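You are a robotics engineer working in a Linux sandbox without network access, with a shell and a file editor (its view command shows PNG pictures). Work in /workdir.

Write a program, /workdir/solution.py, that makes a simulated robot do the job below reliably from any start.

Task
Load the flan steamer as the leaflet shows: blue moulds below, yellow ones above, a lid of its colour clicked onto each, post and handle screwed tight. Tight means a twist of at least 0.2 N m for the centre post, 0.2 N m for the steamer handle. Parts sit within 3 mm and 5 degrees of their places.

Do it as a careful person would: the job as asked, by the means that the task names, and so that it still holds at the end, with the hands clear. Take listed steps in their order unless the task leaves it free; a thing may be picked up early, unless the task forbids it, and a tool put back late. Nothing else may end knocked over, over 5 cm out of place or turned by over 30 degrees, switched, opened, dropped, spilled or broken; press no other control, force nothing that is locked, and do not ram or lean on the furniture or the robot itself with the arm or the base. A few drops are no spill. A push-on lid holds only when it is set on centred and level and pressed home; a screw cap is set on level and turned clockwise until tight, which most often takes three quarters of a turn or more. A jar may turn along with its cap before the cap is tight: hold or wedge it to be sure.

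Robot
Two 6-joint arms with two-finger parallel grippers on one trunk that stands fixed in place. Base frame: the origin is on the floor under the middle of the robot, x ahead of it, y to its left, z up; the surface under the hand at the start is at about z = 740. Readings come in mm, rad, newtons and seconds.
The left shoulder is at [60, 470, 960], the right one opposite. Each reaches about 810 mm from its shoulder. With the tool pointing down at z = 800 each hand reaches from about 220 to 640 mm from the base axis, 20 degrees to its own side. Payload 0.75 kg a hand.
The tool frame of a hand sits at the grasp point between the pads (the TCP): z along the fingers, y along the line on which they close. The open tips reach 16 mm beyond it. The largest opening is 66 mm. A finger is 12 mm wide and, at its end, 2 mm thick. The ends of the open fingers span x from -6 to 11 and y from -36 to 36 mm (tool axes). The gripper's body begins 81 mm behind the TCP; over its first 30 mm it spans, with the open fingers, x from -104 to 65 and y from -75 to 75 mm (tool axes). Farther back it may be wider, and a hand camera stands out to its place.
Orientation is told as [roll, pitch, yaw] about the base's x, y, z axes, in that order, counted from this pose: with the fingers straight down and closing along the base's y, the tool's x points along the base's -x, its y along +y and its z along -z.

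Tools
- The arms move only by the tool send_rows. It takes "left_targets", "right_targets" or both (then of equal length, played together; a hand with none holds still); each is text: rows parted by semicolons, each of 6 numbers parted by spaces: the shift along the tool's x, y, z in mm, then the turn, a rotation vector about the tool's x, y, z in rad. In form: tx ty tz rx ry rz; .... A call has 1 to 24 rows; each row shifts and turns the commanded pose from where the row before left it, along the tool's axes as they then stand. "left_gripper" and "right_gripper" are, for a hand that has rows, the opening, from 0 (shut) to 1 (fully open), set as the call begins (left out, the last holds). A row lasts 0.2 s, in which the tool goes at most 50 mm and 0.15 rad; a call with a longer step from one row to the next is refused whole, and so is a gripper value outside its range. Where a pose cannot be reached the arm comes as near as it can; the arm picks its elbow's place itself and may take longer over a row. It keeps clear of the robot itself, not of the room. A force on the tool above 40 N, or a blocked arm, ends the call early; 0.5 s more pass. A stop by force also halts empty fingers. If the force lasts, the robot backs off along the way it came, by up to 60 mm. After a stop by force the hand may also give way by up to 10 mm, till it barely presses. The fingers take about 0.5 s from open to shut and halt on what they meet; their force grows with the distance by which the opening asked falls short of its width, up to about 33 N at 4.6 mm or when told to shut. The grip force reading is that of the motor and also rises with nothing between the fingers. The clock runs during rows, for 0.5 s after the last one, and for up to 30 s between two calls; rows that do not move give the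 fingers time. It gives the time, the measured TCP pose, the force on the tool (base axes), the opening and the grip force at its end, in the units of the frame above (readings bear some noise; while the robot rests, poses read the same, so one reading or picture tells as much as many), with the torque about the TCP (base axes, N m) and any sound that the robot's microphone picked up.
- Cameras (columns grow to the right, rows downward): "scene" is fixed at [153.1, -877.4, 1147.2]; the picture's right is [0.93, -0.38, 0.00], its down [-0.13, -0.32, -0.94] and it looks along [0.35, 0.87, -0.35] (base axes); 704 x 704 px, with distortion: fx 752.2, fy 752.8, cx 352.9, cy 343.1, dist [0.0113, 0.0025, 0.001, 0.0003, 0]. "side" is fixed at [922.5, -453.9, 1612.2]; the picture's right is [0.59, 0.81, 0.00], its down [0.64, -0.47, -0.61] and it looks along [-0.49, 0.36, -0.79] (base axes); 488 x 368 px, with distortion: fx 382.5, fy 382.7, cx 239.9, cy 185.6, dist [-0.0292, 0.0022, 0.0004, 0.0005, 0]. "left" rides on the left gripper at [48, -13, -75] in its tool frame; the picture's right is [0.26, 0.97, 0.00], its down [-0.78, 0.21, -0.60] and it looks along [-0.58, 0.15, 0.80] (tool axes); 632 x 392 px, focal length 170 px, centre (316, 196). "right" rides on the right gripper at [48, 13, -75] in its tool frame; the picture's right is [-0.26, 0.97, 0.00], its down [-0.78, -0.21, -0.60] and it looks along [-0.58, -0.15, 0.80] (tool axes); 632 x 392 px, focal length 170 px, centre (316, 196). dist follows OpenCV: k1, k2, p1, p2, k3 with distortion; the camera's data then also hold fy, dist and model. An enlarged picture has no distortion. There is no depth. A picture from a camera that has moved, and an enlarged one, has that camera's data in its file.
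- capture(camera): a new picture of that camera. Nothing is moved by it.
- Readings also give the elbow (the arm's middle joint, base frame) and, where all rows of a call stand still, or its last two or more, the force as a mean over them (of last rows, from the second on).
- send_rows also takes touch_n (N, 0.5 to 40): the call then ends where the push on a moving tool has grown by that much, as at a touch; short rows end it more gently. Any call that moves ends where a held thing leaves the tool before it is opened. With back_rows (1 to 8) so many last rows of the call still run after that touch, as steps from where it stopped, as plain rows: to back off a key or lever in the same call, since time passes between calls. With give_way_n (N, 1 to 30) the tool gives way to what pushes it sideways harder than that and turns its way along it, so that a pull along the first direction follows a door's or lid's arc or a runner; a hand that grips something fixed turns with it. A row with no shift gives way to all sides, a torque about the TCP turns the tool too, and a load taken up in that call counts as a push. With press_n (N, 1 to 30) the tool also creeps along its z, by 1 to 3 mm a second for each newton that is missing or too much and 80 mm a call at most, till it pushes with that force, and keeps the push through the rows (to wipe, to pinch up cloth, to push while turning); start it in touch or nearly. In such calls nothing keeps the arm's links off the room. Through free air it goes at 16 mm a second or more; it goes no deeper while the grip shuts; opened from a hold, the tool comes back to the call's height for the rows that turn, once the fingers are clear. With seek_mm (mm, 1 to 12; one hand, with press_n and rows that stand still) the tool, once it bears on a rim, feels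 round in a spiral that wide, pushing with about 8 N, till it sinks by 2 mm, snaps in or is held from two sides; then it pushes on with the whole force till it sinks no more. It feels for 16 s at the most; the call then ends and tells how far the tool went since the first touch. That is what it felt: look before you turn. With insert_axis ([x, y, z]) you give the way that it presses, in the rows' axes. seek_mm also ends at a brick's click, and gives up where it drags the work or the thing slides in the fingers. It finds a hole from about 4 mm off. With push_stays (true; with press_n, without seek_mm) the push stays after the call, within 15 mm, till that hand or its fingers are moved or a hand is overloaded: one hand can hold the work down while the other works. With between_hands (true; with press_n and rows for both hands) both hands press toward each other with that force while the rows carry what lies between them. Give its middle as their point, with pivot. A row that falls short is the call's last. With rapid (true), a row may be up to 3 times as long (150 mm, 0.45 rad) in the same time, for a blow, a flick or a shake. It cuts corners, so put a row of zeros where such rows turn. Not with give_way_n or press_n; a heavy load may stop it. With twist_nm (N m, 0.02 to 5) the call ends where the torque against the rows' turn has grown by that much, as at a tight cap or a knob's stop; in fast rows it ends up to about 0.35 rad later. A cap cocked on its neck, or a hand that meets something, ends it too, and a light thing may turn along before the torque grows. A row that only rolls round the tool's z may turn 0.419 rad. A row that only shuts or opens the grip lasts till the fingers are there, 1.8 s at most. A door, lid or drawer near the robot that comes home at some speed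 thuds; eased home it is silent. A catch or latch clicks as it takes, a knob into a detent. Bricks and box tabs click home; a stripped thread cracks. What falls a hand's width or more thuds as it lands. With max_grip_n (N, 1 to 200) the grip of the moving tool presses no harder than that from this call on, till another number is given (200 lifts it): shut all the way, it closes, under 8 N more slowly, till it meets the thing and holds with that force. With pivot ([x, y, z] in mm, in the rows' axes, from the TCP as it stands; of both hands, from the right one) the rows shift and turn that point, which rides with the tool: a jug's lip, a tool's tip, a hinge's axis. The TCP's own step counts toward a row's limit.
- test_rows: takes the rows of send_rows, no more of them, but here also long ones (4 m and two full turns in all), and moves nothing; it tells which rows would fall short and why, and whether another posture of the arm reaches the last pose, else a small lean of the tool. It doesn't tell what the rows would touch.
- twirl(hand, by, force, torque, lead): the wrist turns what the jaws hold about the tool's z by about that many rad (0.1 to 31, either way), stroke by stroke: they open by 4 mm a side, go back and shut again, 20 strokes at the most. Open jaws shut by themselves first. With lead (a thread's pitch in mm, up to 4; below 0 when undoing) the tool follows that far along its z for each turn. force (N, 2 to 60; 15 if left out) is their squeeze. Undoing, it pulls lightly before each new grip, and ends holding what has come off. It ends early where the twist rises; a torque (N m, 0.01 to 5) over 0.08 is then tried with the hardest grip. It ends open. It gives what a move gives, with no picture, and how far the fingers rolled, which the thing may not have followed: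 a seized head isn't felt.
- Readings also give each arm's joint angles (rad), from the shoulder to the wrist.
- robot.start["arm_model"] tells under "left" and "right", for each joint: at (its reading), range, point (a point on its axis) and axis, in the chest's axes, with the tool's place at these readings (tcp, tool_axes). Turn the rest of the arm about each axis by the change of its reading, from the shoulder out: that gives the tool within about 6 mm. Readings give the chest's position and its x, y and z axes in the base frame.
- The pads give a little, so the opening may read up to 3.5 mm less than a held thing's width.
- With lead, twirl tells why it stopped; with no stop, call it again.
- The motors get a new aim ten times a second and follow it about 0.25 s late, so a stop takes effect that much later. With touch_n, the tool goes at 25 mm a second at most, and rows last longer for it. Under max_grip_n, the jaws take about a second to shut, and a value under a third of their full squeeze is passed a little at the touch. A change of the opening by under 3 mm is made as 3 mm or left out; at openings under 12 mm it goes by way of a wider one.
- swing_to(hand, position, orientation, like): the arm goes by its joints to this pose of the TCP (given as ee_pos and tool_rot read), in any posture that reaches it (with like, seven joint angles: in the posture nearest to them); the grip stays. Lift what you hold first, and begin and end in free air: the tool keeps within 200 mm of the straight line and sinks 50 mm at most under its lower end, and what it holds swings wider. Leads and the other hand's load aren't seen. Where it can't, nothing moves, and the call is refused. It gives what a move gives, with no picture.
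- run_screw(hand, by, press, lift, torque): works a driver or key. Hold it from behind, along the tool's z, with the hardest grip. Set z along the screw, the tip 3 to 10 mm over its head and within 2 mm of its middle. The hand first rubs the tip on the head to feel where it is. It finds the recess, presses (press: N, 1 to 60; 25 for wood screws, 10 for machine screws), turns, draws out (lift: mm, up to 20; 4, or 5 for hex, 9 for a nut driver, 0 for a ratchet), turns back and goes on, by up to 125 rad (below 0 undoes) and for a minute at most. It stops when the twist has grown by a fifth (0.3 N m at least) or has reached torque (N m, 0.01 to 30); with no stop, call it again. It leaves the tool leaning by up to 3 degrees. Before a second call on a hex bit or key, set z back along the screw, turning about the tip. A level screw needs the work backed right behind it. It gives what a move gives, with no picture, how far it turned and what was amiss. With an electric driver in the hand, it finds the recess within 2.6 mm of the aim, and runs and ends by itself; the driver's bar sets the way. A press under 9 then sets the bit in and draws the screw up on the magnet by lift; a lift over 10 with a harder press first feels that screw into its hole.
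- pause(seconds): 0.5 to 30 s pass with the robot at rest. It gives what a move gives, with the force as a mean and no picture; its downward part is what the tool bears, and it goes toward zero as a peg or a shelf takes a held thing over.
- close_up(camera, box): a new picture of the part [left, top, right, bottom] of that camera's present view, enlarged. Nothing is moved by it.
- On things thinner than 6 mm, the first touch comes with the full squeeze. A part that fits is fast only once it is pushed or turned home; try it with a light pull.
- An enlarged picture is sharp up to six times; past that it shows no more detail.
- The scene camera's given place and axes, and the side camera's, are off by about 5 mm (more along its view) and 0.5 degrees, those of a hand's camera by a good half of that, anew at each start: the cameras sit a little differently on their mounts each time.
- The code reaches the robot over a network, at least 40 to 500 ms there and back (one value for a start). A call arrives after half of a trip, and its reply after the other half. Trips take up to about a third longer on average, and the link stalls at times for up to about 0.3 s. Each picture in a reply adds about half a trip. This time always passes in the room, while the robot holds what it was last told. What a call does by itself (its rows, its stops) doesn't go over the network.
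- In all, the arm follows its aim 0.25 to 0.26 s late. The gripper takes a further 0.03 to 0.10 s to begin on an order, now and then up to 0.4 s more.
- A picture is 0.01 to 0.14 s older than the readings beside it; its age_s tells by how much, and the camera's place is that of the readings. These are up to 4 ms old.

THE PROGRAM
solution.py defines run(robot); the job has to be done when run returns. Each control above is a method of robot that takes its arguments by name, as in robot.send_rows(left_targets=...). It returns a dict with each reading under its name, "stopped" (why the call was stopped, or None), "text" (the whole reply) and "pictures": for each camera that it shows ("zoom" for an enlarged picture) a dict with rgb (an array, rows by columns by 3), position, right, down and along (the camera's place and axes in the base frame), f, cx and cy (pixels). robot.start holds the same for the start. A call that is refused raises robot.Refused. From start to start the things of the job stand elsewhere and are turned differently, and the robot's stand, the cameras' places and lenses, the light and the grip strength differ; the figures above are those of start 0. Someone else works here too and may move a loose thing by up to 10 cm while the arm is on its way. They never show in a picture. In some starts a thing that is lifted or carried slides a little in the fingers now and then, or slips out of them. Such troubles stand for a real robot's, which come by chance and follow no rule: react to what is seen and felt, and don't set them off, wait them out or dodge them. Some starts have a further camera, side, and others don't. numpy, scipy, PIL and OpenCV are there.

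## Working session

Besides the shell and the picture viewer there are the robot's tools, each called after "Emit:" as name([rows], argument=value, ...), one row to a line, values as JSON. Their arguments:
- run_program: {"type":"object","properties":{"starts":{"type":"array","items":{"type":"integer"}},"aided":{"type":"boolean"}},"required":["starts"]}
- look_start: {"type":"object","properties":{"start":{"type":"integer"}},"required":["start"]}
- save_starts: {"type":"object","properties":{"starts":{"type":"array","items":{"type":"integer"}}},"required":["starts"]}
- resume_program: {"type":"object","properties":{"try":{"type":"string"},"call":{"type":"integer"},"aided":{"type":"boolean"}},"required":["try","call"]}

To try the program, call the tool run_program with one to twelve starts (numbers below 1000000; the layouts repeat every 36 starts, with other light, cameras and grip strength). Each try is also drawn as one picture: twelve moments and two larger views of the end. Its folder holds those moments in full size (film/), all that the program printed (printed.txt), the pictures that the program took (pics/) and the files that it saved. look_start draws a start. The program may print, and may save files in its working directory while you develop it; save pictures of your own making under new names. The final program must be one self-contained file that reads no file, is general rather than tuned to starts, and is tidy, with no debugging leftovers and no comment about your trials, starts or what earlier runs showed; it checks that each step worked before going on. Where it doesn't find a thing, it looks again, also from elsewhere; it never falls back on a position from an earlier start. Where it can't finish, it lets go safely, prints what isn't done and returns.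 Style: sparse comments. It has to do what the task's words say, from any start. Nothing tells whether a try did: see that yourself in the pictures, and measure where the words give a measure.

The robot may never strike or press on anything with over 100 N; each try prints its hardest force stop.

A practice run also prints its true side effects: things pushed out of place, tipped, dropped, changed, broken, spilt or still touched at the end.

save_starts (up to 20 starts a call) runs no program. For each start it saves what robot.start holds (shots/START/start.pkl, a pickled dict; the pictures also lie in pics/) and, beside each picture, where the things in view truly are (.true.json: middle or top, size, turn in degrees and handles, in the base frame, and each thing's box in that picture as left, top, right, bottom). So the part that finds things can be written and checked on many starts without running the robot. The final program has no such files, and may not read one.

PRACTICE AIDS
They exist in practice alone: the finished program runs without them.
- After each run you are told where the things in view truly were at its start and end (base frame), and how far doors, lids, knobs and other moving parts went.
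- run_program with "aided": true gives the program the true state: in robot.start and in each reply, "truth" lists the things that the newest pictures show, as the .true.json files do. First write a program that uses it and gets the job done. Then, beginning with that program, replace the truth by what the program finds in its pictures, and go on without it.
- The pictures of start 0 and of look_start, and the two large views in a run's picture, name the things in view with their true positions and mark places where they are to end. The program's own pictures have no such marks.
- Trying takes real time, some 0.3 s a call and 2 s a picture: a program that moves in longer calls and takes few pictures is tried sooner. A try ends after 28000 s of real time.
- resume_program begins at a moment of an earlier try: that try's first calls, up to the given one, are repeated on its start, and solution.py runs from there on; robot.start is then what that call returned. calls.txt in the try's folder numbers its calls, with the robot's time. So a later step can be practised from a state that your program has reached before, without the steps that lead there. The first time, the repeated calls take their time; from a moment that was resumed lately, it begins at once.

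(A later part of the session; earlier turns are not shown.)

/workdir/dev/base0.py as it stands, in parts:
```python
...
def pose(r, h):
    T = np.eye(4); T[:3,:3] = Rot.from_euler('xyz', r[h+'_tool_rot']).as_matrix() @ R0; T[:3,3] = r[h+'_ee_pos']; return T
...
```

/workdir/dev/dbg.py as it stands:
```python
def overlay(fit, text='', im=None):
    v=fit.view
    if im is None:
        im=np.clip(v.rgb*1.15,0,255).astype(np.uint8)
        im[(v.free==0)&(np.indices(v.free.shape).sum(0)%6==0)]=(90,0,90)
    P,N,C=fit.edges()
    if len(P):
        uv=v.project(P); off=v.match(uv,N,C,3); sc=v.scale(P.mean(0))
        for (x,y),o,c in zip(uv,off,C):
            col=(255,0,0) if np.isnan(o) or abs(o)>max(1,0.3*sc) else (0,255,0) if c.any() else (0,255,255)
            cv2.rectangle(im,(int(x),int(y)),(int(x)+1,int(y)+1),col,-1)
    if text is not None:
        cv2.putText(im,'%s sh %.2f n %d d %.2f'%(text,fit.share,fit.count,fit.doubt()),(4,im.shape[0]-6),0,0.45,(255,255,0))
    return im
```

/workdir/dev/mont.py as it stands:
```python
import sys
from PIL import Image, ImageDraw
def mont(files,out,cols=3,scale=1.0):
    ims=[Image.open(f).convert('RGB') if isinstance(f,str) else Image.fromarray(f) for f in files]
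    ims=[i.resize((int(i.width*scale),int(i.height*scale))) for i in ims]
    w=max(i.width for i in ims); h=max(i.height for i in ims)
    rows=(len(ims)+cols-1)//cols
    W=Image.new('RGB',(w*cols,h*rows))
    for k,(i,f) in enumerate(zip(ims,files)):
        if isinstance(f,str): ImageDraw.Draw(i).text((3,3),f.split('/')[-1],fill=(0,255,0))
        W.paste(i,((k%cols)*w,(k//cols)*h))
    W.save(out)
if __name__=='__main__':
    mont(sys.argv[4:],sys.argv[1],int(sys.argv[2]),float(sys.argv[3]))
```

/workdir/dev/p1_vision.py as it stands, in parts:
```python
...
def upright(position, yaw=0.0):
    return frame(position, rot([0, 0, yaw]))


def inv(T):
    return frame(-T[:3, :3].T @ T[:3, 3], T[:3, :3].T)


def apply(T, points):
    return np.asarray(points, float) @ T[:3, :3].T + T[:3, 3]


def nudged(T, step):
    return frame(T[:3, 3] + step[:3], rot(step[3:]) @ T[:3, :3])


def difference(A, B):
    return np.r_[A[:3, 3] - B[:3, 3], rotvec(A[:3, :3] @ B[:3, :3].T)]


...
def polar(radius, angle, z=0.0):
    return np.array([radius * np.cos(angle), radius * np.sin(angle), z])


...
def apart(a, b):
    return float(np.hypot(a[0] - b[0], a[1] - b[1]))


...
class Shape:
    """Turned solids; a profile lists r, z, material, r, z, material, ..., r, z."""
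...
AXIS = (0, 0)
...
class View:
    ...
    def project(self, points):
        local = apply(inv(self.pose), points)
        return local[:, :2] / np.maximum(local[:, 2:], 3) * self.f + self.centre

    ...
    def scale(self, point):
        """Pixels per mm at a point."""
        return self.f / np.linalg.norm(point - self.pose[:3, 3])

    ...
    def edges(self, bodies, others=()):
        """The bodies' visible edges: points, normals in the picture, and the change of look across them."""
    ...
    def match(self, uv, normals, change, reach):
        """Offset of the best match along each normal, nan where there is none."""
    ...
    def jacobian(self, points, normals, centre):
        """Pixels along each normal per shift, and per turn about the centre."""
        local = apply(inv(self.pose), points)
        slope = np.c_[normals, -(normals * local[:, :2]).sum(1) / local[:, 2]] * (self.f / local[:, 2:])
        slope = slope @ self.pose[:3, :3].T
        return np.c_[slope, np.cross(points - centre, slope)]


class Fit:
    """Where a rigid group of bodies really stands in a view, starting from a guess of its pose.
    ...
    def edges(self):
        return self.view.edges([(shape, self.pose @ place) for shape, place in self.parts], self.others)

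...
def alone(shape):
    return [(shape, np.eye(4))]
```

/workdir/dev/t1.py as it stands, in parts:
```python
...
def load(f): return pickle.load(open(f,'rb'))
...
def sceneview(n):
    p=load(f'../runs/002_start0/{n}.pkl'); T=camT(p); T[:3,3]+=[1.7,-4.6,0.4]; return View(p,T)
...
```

```bash
cd /workdir/dev; python t1.py
```

```text
pan [438.26  73.05 739.89] [-0.16  0.05 -0.6 ] 0.27 458 0.07
mould [ 300.67 -243.46  739.88] [ 0.02 -0.09  4.22] 0.59 445 0.07
lid [ 316.37 -365.94  739.96] [-0.3   0.12 -5.76] 0.6 214 0.05
post [624.58  91.74 753.94] [-0.01 -0.01 -0.  ] 0.73 308 0.06
handle [614.59  14.02 754.17] [-0.05 -0.05 -0.03] 0.56 225 0.05
rack [ 511.58 -170.54  740.17] [-0.   -0.13 84.89] 0.57 513 0.08
pan [437.15  85.14 738.65] [-0.84 -1.12 -0.  ] 0.37 252 0.05
pan [439.54  93.09 737.54] [-0.54 -0.6  -0.04] 0.34 309 0.05
mould [304.9  189.82 740.31] [ 1.52  1.1  -0.  ] 0.97 230 0.04
mould [310.27 195.35 738.12] [-0.18 -2.54  0.03] 0.6 223 0.04
lid [464.61 494.11 738.05] [ 0.14 -0.92  0.01] 0.88 172 0.04
lid [462.93 501.44 735.1 ] [ 1.09 -0.61 -0.04] 0.94 193 0.04
rack [509.38 324.21 740.53] [-0.16 -0.39  0.95] 0.61 231 0.06
post [626.54 105.82 749.86] [1.36 1.1  0.  ] 0.44 134 0.03
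handle [617.53  25.26 745.79] [ 1.06  0.29 -0.01] 0.67 87 0.02
```

View /workdir/start0/pics/000_scene.png

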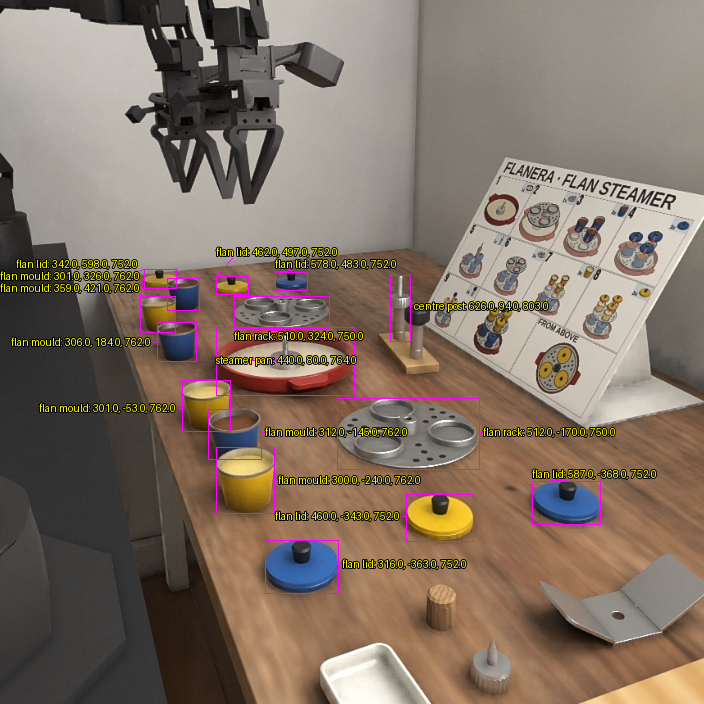

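View /tmp/b.png

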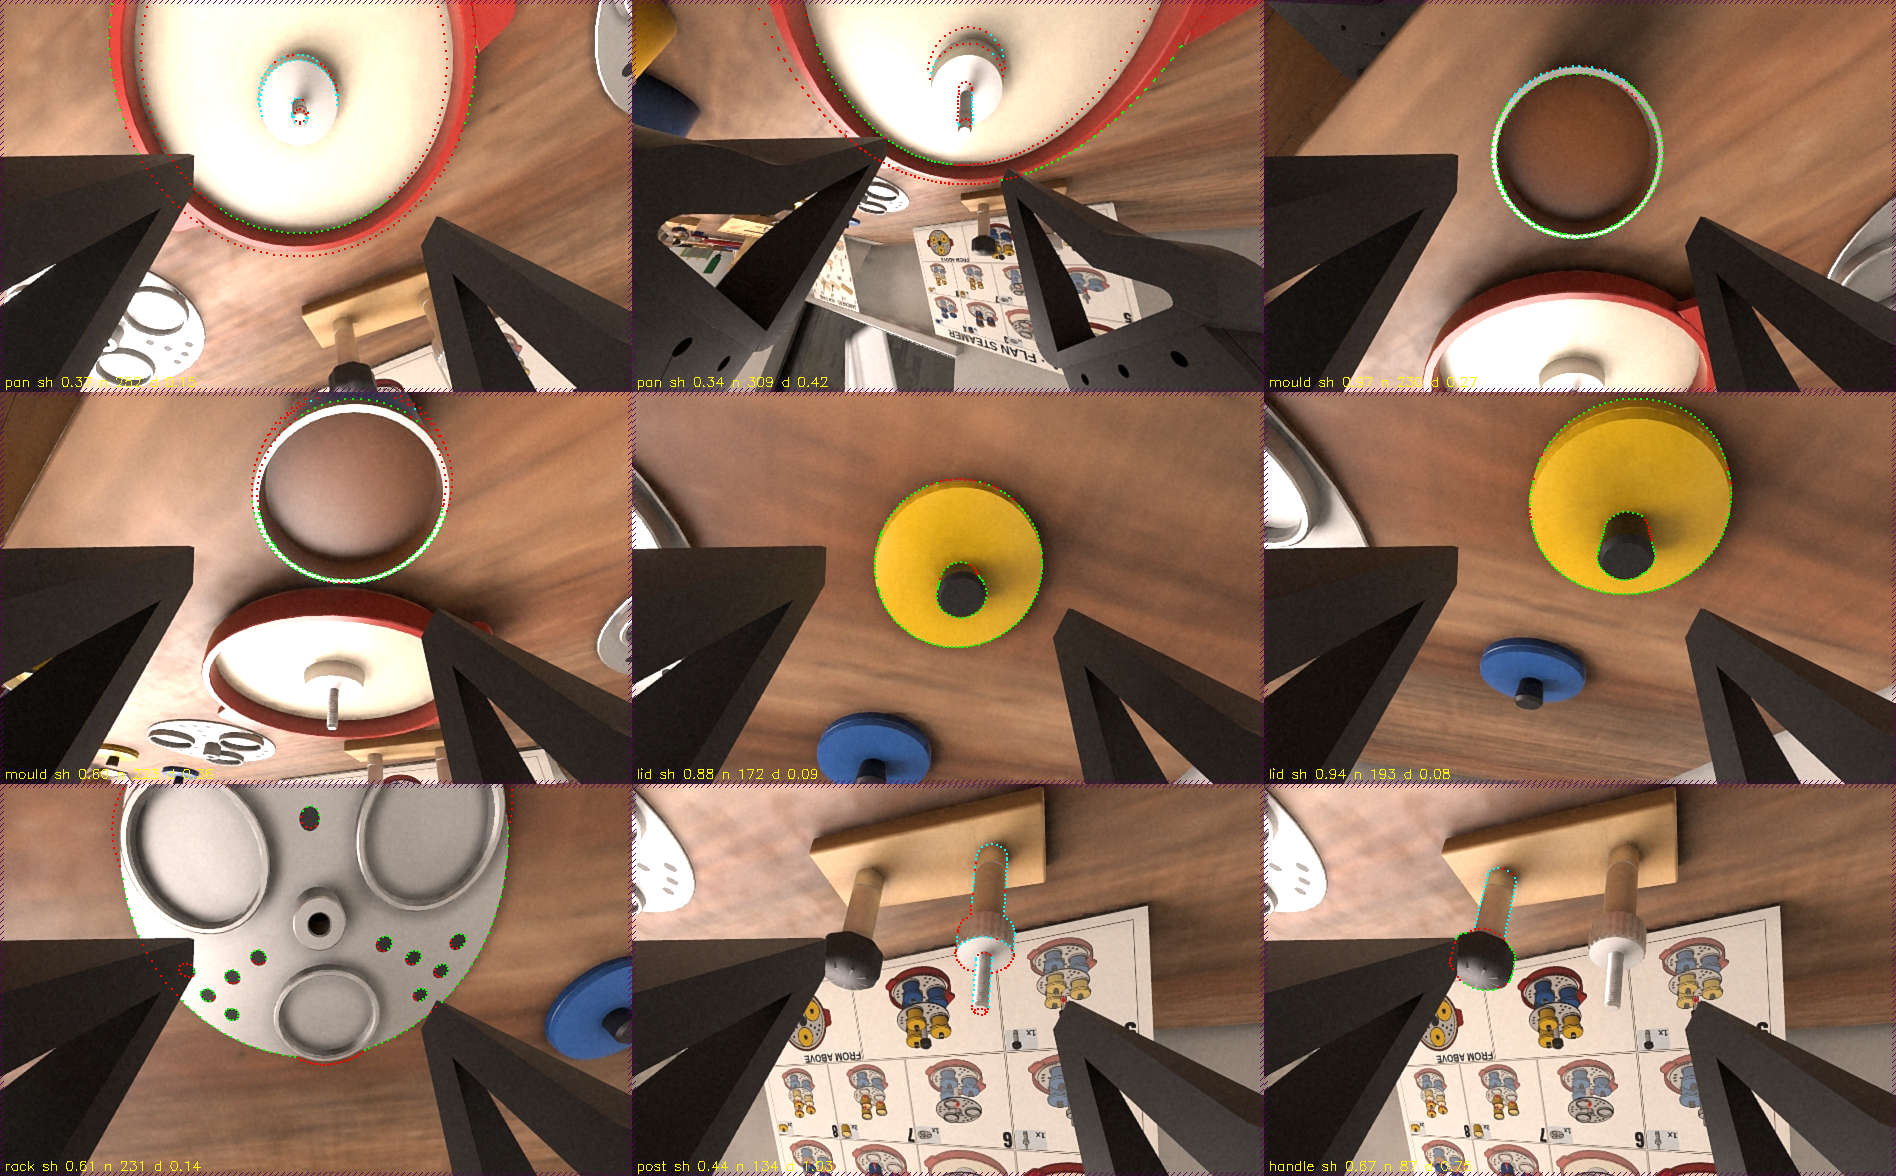

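View /tmp/a.png

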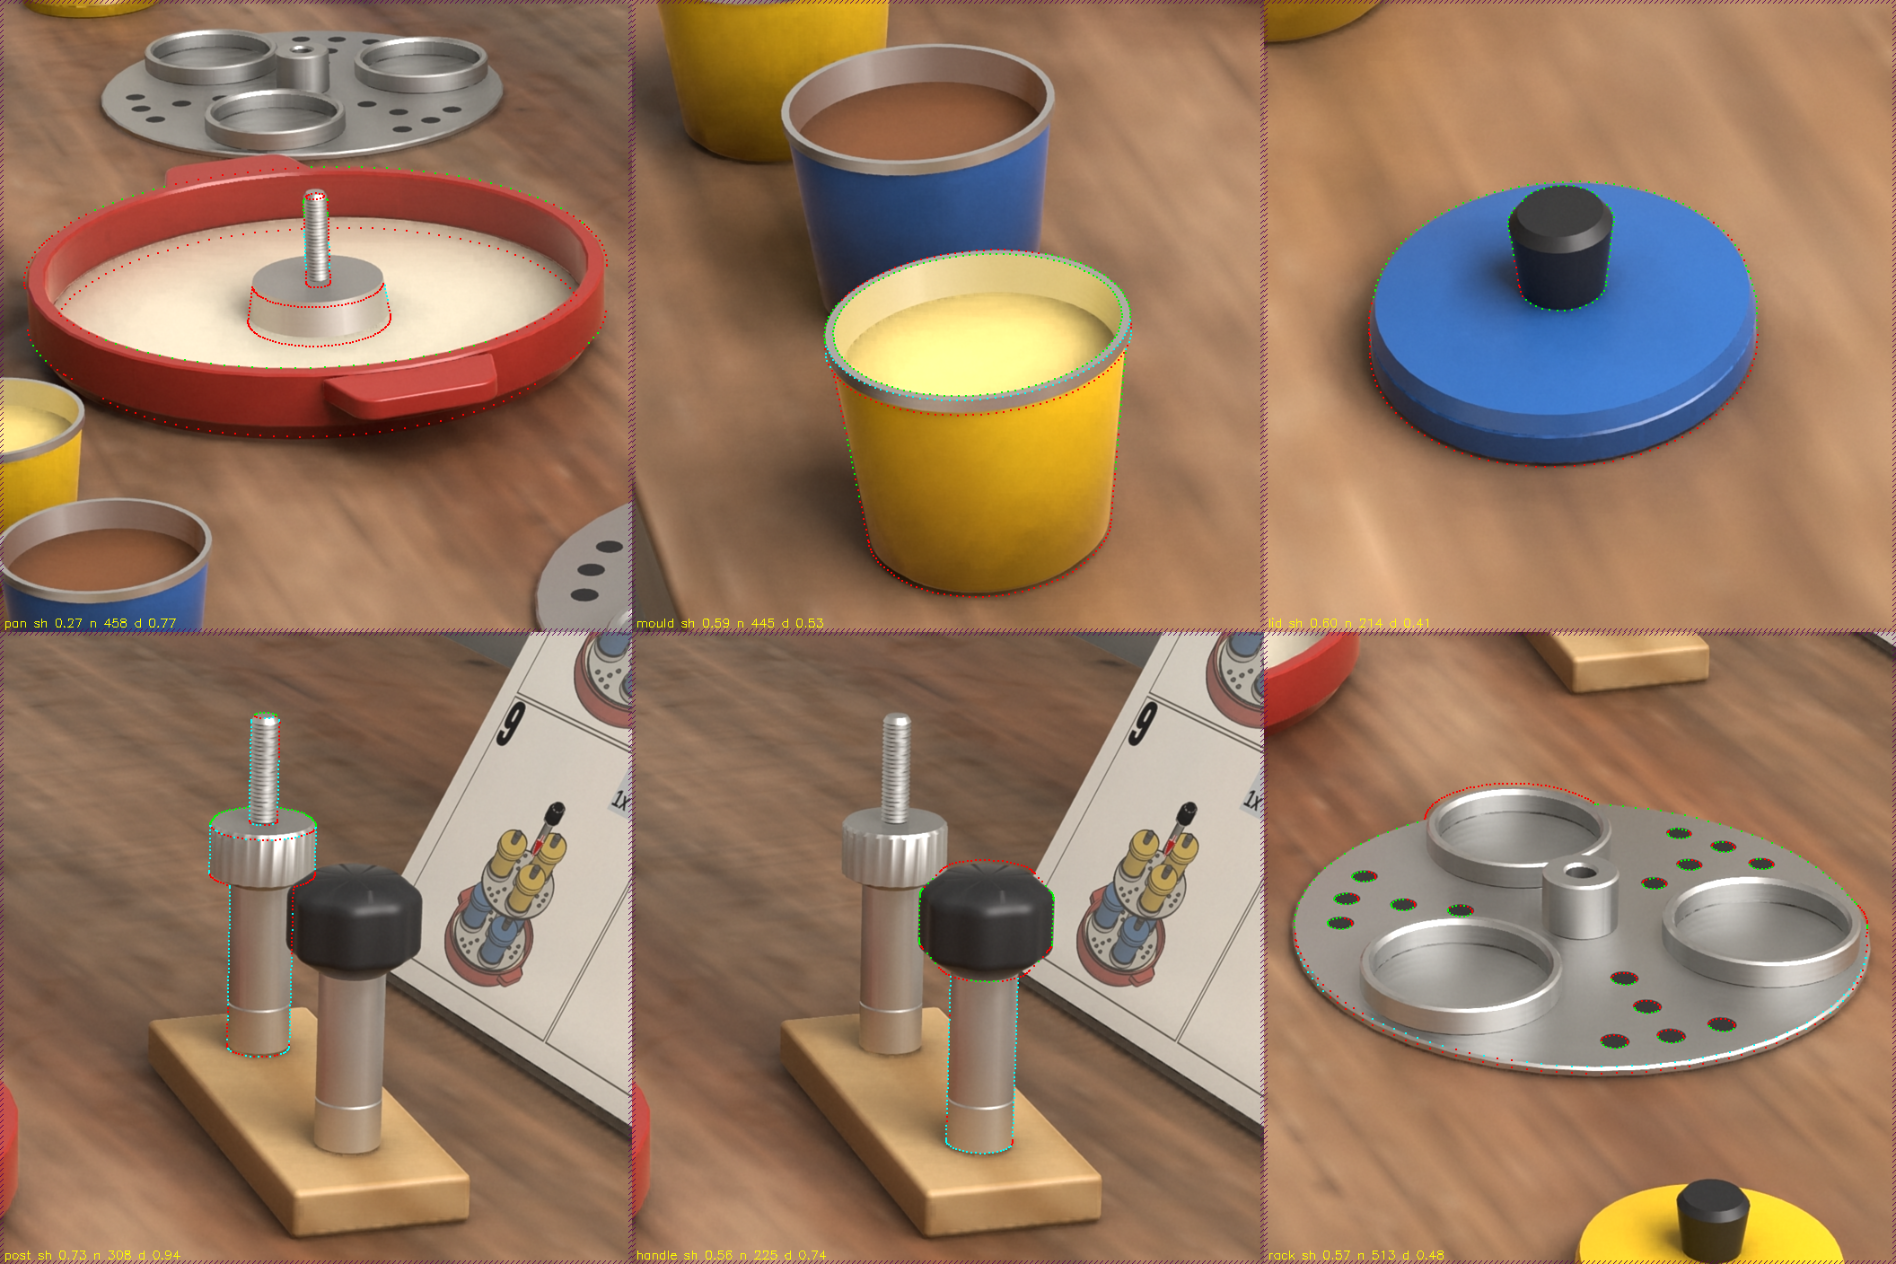

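```bash
cd /workdir/dev; cat > bundle.py <<'EOF'
from t1 import *
from scipy.spatial import cKDTree
def dense(shape,eye):
    pts=[]
    for cx,cy,r,z in shape.circles:
        a=np.linspace(0,2*np.pi,int(r*40)+50); pts.append(np.c_[cx+r*np.cos(a),cy+r*np.sin(a),0*a+z])
    for cx,cy,r0,z0,r1,z1,_ in shape.faces:
        if z1-z0<1: continue
        c=(r0+(r1-r0)/(z1-z0)*(eye[2]-z0))/apart(eye,(cx,cy))
        if abs(c)<1:
            for a in np.arctan2(eye[1]-cy,eye[0]-cx)+np.arccos(c)*np.array([-1,1]):
                lo,hi=polar(r0,a,z0)+[cx,cy,0],polar(r1,a,z1)+[cx,cy,0]; pts.append(lo+np.linspace(0,1,400)[:,None]*(hi-lo))
    return np.concatenate(pts)
def bundle(make,d0,sd,views,reaches=(5,4,3,2,2,1.5,1,1,0.7,0.7)):
    names=list(d0); d=np.array([d0[k] for k in names],float); dp=d.copy(); sd=np.array([sd.get(k,3.) for k in names])
    poses=[T for v,T,*_ in views]; guess=[T.copy() for T in poses]; n=len(d); m=len(views)
    for reach in reaches:
        H=np.zeros((n+6*m,)*2); g=np.zeros(n+6*m)
        H[:n,:n]+=np.diag(1/sd**2); g[:n]+=(dp-d)/sd**2
        for i,(v,_,*a) in enumerate(views):
            sh=make(dict(zip(names,d)),*a); T=poses[i]; P,N,C=v.edges([(sh,T)]); uv=v.project(P); sc=v.scale(P.mean(0))
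            r=int(np.clip(np.ceil(reach*sc),2,18)); off=v.match(uv,N,C,r); ok=~np.isnan(off); off=np.nan_to_num(off)
            w=ok*np.where(C.any(1),1,0.4)/(1+(off/max(r/2.5,0.7))**2)**2*0.3
            J=np.zeros((len(P),n+6*m)); J[:,n+6*i:n+6*i+6]=v.jacobian(P,N,T[:3,3]); eye=apply(inv(T),v.pose[:3,3]); L=apply(inv(T),P)
            for k in range(n):
                e=d.copy(); e[k]+=0.1; D=dense(make(dict(zip(names,e)),*a),eye); Q=D[cKDTree(D).query(L)[1]]
                J[:,k]=((v.project(apply(T,Q))-uv)*N).sum(1)/0.1
            H+=J.T*w@J; g+=J.T@(w*off); s=slice(n+6*i,n+6*i+6)
            pr=np.diag(1/np.array([2,2,2,.003,.003,.05] if v.f>1000 else [15,15,15,.02,.02,.05])**2); H[s,s]+=pr; g[s]-=pr@difference(T,guess[i])
        x=np.linalg.solve(H,g); d+=x[:n]; poses=[nudged(T,x[n+6*i:n+6*i+6]) for i,T in enumerate(poses)]
    S=np.sqrt(np.diag(np.linalg.inv(H)))
    print({k:(round(float(a),2),round(float(s),2)) for k,a,s in zip(names,d,S)})
    ims=[]
    for (v,_,*a),T in zip(views,poses):
        f=Fit(v,T,alone(make(dict(zip(names,d)),*a)),spread=(3,3,0.02,0.03)); print(f.pose[:3,3],round(f.share,2)); im=overlay(f); ims.append(im if v.f<1000 else cv2.resize(im,(632,632)))
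    return ims
EOF
cat > b1.py <<'EOF'
from bundle import *
def pan(d): return Shape((AXIS,(d['rb'],0,'red',d['ro2'],d['zc'],'red',d['ro'],d['zr']-1,'red',d['ro']-1,d['zr'],'red',d['ri'],d['zr'],'red',d['rf'],d['zf'],'cream',d['bb'],d['zf'],'mirror',d['bt'],d['zb'],'steel',4,d['zb'],'mirror',4,d['zs']-1.2,'mirror',3,d['zs'],'steel',0,d['zs'])))
d0=dict(rb=88,ro2=96.5,zc=6,ro=97,zr=24,ri=92,rf=91,zf=6,bb=24,bt=22,zb=18,zs=49)
ims=bundle(pan,d0,dict(zb=0.05,zs=0.3,ro=0.5),[(sceneview('z_pan'),upright((440,80,740))),(H('pan_hi_z0'),upright((437.2,86,738.6))),(H('pan_hi'),upright((437.2,86,738.6))),(H('pan_lo'),upright((438,86,738.6))),(H('pan_lo_z0'),upright((438,86,738.6))),(H('pan_t_z0'),upright((439.5,93,737.5)))])
mont(ims,'/tmp/a.png',3)
EOF
python b1.py; cat ../shots/0/pics/*scene.true.json | python -c "
import json,sys
for t in json.load(sys.stdin)[:30]:
    print({k:v for k,v in t.items() if k!='box'})" | awk '!s[$3 $4]++' | cut -c1-250
```

```text
{'rb': (87.28, 2.42), 'ro2': (96.78, 0.3), 'zc': (6.52, 0.34), 'ro': (96.91, 0.21), 'zr': (24.05, 0.21), 'ri': (91.67, 0.35), 'rf': (91.08, 0.23), 'zf': (6.19, 0.23), 'bb': (23.93, 0.19), 'bt': (22.0, 0.16), 'zb': (18.0, 0.05), 'zs': (48.98, 0.21)}
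[440.35  80.24 738.86] 0.74
[436.27  85.74 739.79] 0.81
[436.11  85.66 739.5 ] 0.76
[438.41  84.91 740.13] 0.65
[438.52  84.95 740.39] 0.68
[443.7   92.14 736.83] 0.72Traceback (most recent call last):
  File "<string>", line 3, in <module>
    for t in json.load(sys.stdin)[:30]:
             ~~~~~~~~~~~~~~~~~~~~^^^^^
KeyError: slice(None, 30, None)
```

View /tmp/a.png

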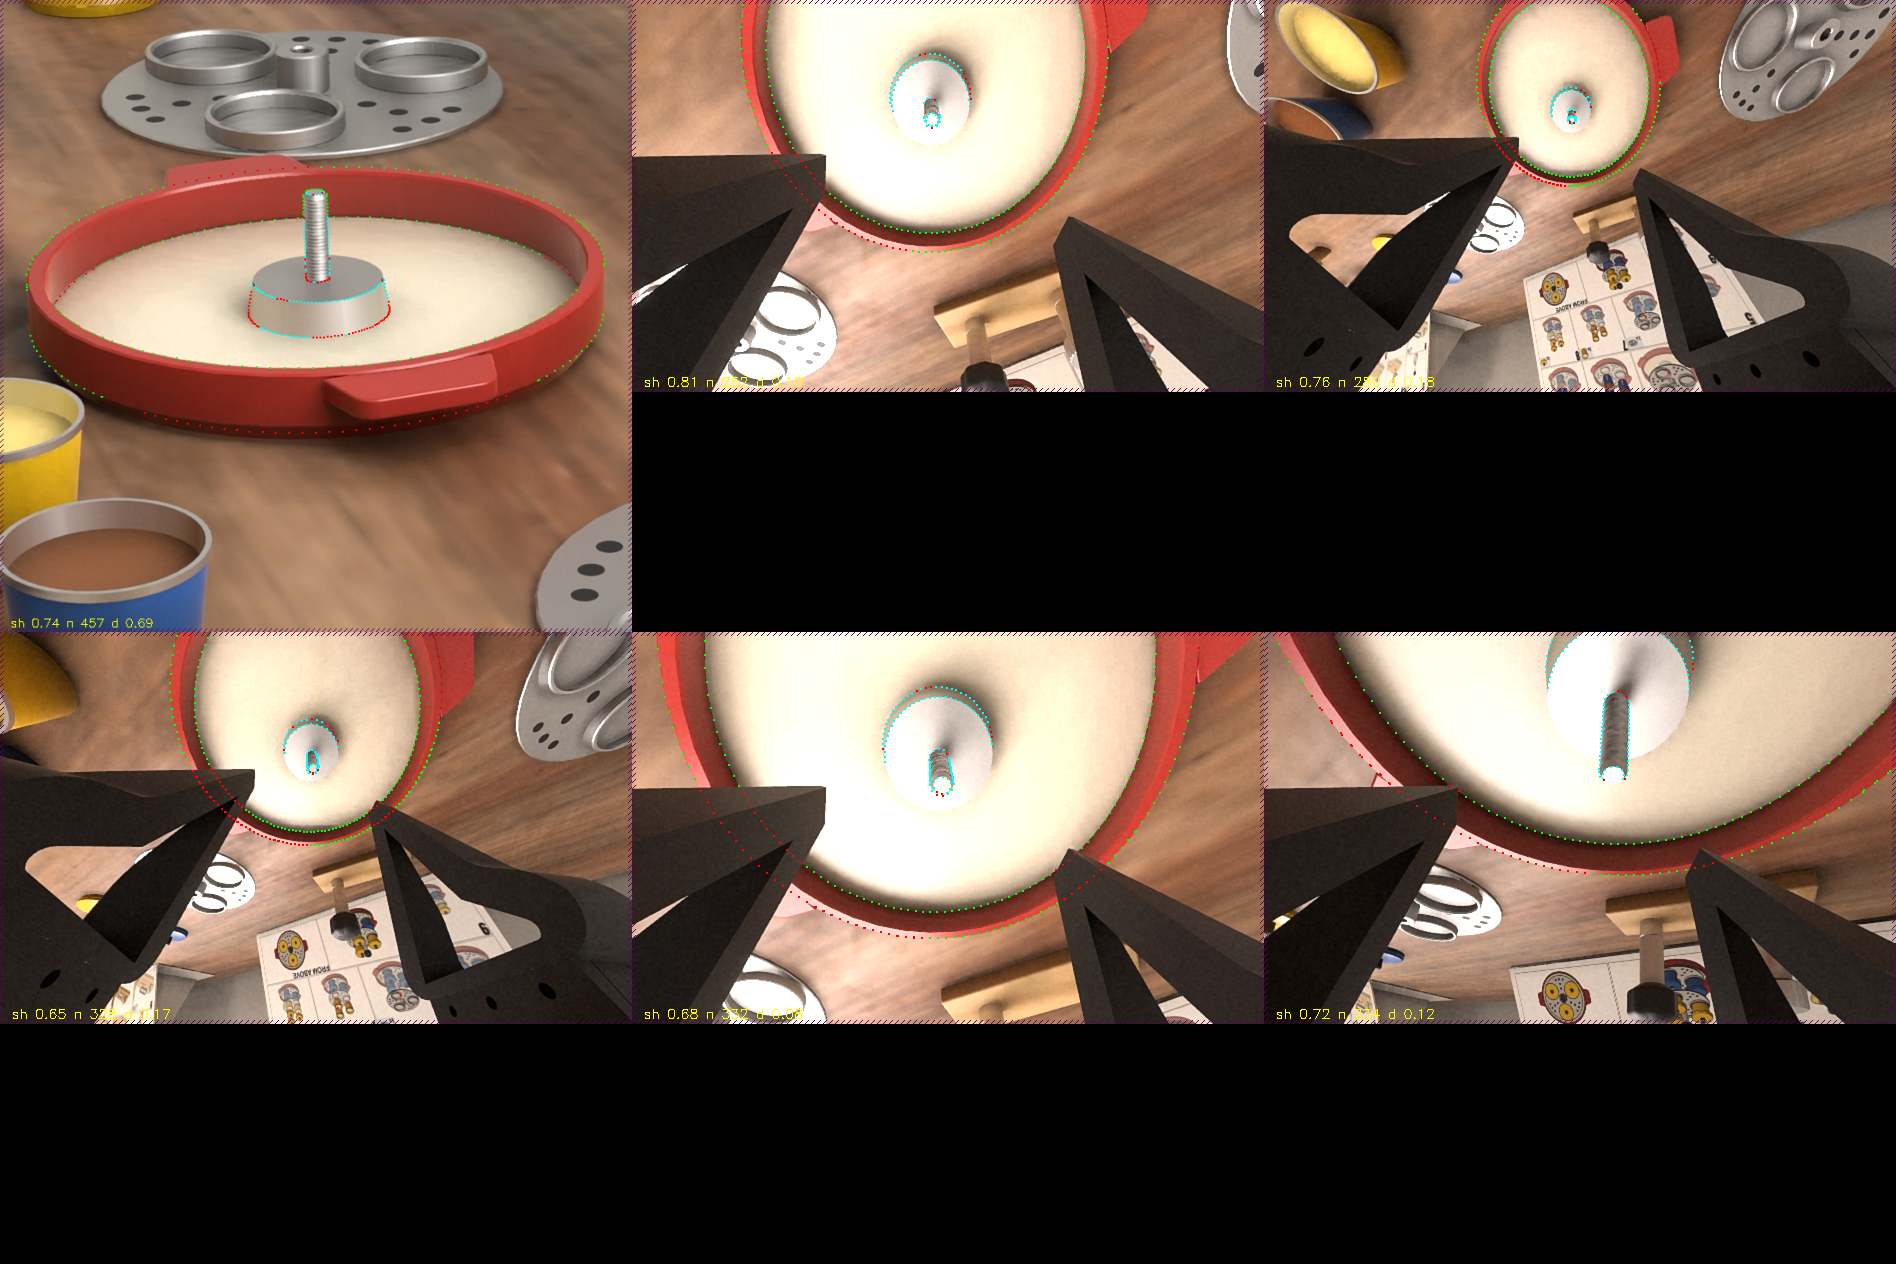

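```bash
cd /workdir/dev; cat > b2.py <<'EOF'
from bundle import *
import json
T=json.load(open('../shots/0/pics/000_scene.true.json')); print(T.keys())
seen=set()
for t in [v for v in T.values() if isinstance(v,list)][0]:
    k=str(t.get('name',t))
    if k not in seen: seen.add(k); print({a:b for a,b in t.items() if a!='box'})
ims=[]
def mould(d,c,f): return Shape((AXIS,(0,0,c,d['r0']-1,0,c,d['r0'],1.2,c,d['r1'],d['zb'],'mirror',d['ro'],d['zb'],'mirror',d['ro'],45,'steel',d['ri'],45,f,25.5,36,f,0,36)))
ims+=bundle(mould,dict(r0=22.5,r1=27,zb=42.5,ro=28,ri=26.4),dict(ro=0.2),[(sceneview('z_mould'),upright((300.4,-241,740)),'yellow','custard'),(H('mould_z0'),upright((304.9,189.8,740.3)),'blue','cocoa'),(H('mould_t_z0'),upright((310.3,194,737)),'blue','cocoa')],reaches=(3,2,2,1,1,0.7,0.7,0.5))
def lid(d,c): return Shape((AXIS,(0,0,c,d['r0'],0,c,d['r0'],d['z1'],c,d['r2'],d['z2'],c,d['k0'],d['z3'],'dark',d['k1'],d['z4'],'dark',d['k2'],d['z5'],'dark',0,d['z5'])))
ims+=bundle(lid,dict(r0=31.3,z1=6,r2=30.4,z2=9.5,k0=7,z3=11,k1=8.5,z4=23,k2=7,z5=25),dict(z5=0.3,r0=0.3,z1=1,z2=1,z4=0.5),[(sceneview('z_lid'),upright((316,-364,740)),'blue'),(H('lid_z0'),upright((464.6,494.1,738)),'yellow'),(H('lid_t_z0'),upright((462.9,501.4,735.1)),'yellow')],reaches=(2,1,1,0.7,0.7,0.5))
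def handle(d): return Shape((AXIS,(9,0,'mirror',9,d['z0'],'dark',d['r0'],d['z0'],'dark',d['r1'],d['z1'],'dark',d['r1'],d['z2'],'dark',d['r3'],d['z3'],'dark',0,d['z3']+1)))
ims+=bundle(handle,dict(z0=50,r0=12,r1=17.6,z1=57,z2=70,r3=12.5,z3=75),{},[(sceneview('z_post'),upright((614.6,14,754))),(H('h_z','007'),upright((617,25,748)))][:1],reaches=(2,1,1,0.7,0.7,0.5))
def post(d): return Shape((AXIS,(d['r'],0,'mirror',d['r'],d['z0'],'mirror',d['rh'],d['z1'],'mirror',d['rh'],d['z2']-1,'steel',d['rh']-0.8,d['z2'],'steel',d['rs'],d['z2'],'mirror',d['rs'],d['z3']-1.2,'mirror',3,d['z3'],'steel',0,d['z3'])))
ims+=bundle(post,dict(r=9,z0=51,rh=15,z1=52.5,z2=68,rs=4,z3=99),{'z3':0.3},[(sceneview('z_post'),upright((625.4,93,754)))],reaches=(2,1,1,0.7,0.7,0.5))
def rack(d): return Shape((AXIS,(d['R'],0,'mirror',d['R'],2,'steel',11,2,'steel',11,20,'steel',0,20)),*[(c,(d['ro'],2,'steel',d['ro'],d['zr'],'steel',25,d['zr'],'steel',24.3,2)) for c in RINGS],*[(c,(d['h'],2.05,'dark',0,2.05)) for c in HOLES])
ims+=bundle(rack,dict(R=82,ro=27.8,zr=9,h=3.3),{'ro':0.2},[(sceneview('z_rack'),upright((511.6,-170.5,740),84.9*DEG))],reaches=(2,1,1,0.7,0.7,0.5))
mont(ims,'/tmp/a.png',3,0.9)
EOF
python b2.py | cut -c1-260
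```

```text
dict_keys(['time_s', 'things'])
{'name': 'steamer pan', 'centre': [440.0, 80.0, 764.0], 'size': [232.0, 194.0, 49.0], 'yaw': -90.0, 'tilt': 0, 'foot_top_z': [740.0, 789.0]}
{'name': 'flan rack', 'centre': [510.0, 324.0, 750.0], 'size': [164.0, 165.0, 20.0], 'yaw': -89.0, 'tilt': 0, 'foot_top_z': [740.0, 760.0]}
{'name': 'flan mould', 'centre': [306.0, 184.0, 762.0], 'size': [56.0, 56.0, 45.0], 'yaw': -89.0, 'tilt': 0, 'foot_top_z': [740.0, 785.0]}
{'name': 'flan lid', 'centre': [316.0, -363.0, 752.0], 'size': [63.0, 63.0, 25.0], 'yaw': 139.0, 'tilt': 0, 'foot_top_z': [740.0, 765.0]}
{'name': 'centre post', 'centre': [626.0, 94.0, 803.0], 'size': [30.0, 30.0, 99.0], 'yaw': -98.0, 'tilt': 0, 'foot_top_z': [754.0, 853.0]}
{'r0': (21.61, 0.2), 'r1': (27.76, 0.11), 'zb': (42.41, 0.07), 'ro': (28.04, 0.07), 'ri': (26.44, 0.07)}
[ 301.52 -239.75  737.83] 0.74
[304.87 189.85 740.18] 0.98
[309.87 195.83 737.23] 0.91
{'r0': (31.34, 0.12), 'z1': (5.77, 0.47), 'r2': (30.42, 0.13), 'z2': (8.63, 0.21), 'k0': (6.95, 0.12), 'z3': (10.5, 0.18), 'k1': (8.44, 0.07), 'z4': (22.46, 0.2), 'k2': (6.56, 0.29), 'z5': (24.85, 0.24)}
[ 316.92 -364.13  739.22] 0.85
[464.37 493.99 739.31] 0.9
[462.39 501.19 736.39] 0.95
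{'z0': (49.46, 0.44), 'r0': (9.44, 0.8), 'r1': (17.9, 0.09), 'z1': (56.33, 0.3), 'z2': (70.07, 0.34), 'r3': (12.42, 0.56), 'z3': (74.99, 0.44)}
[614.59  14.03 754.13] 0.83
{'r': (8.99, 0.1), 'z0': (51.04, 3.0), 'rh': (14.92, 0.11), 'z1': (52.86, 0.42), 'z2': (67.74, 0.31), 'rs': (3.95, 0.11), 'z3': (98.84, 0.26)}
[626.42  95.51 753.06] 0.8
{'R': (82.08, 0.12), 'ro': (27.78, 0.17), 'zr': (8.48, 0.2), 'h': (3.89, 0.04)}
[ 512.   -169.96  739.95] 0.87
```

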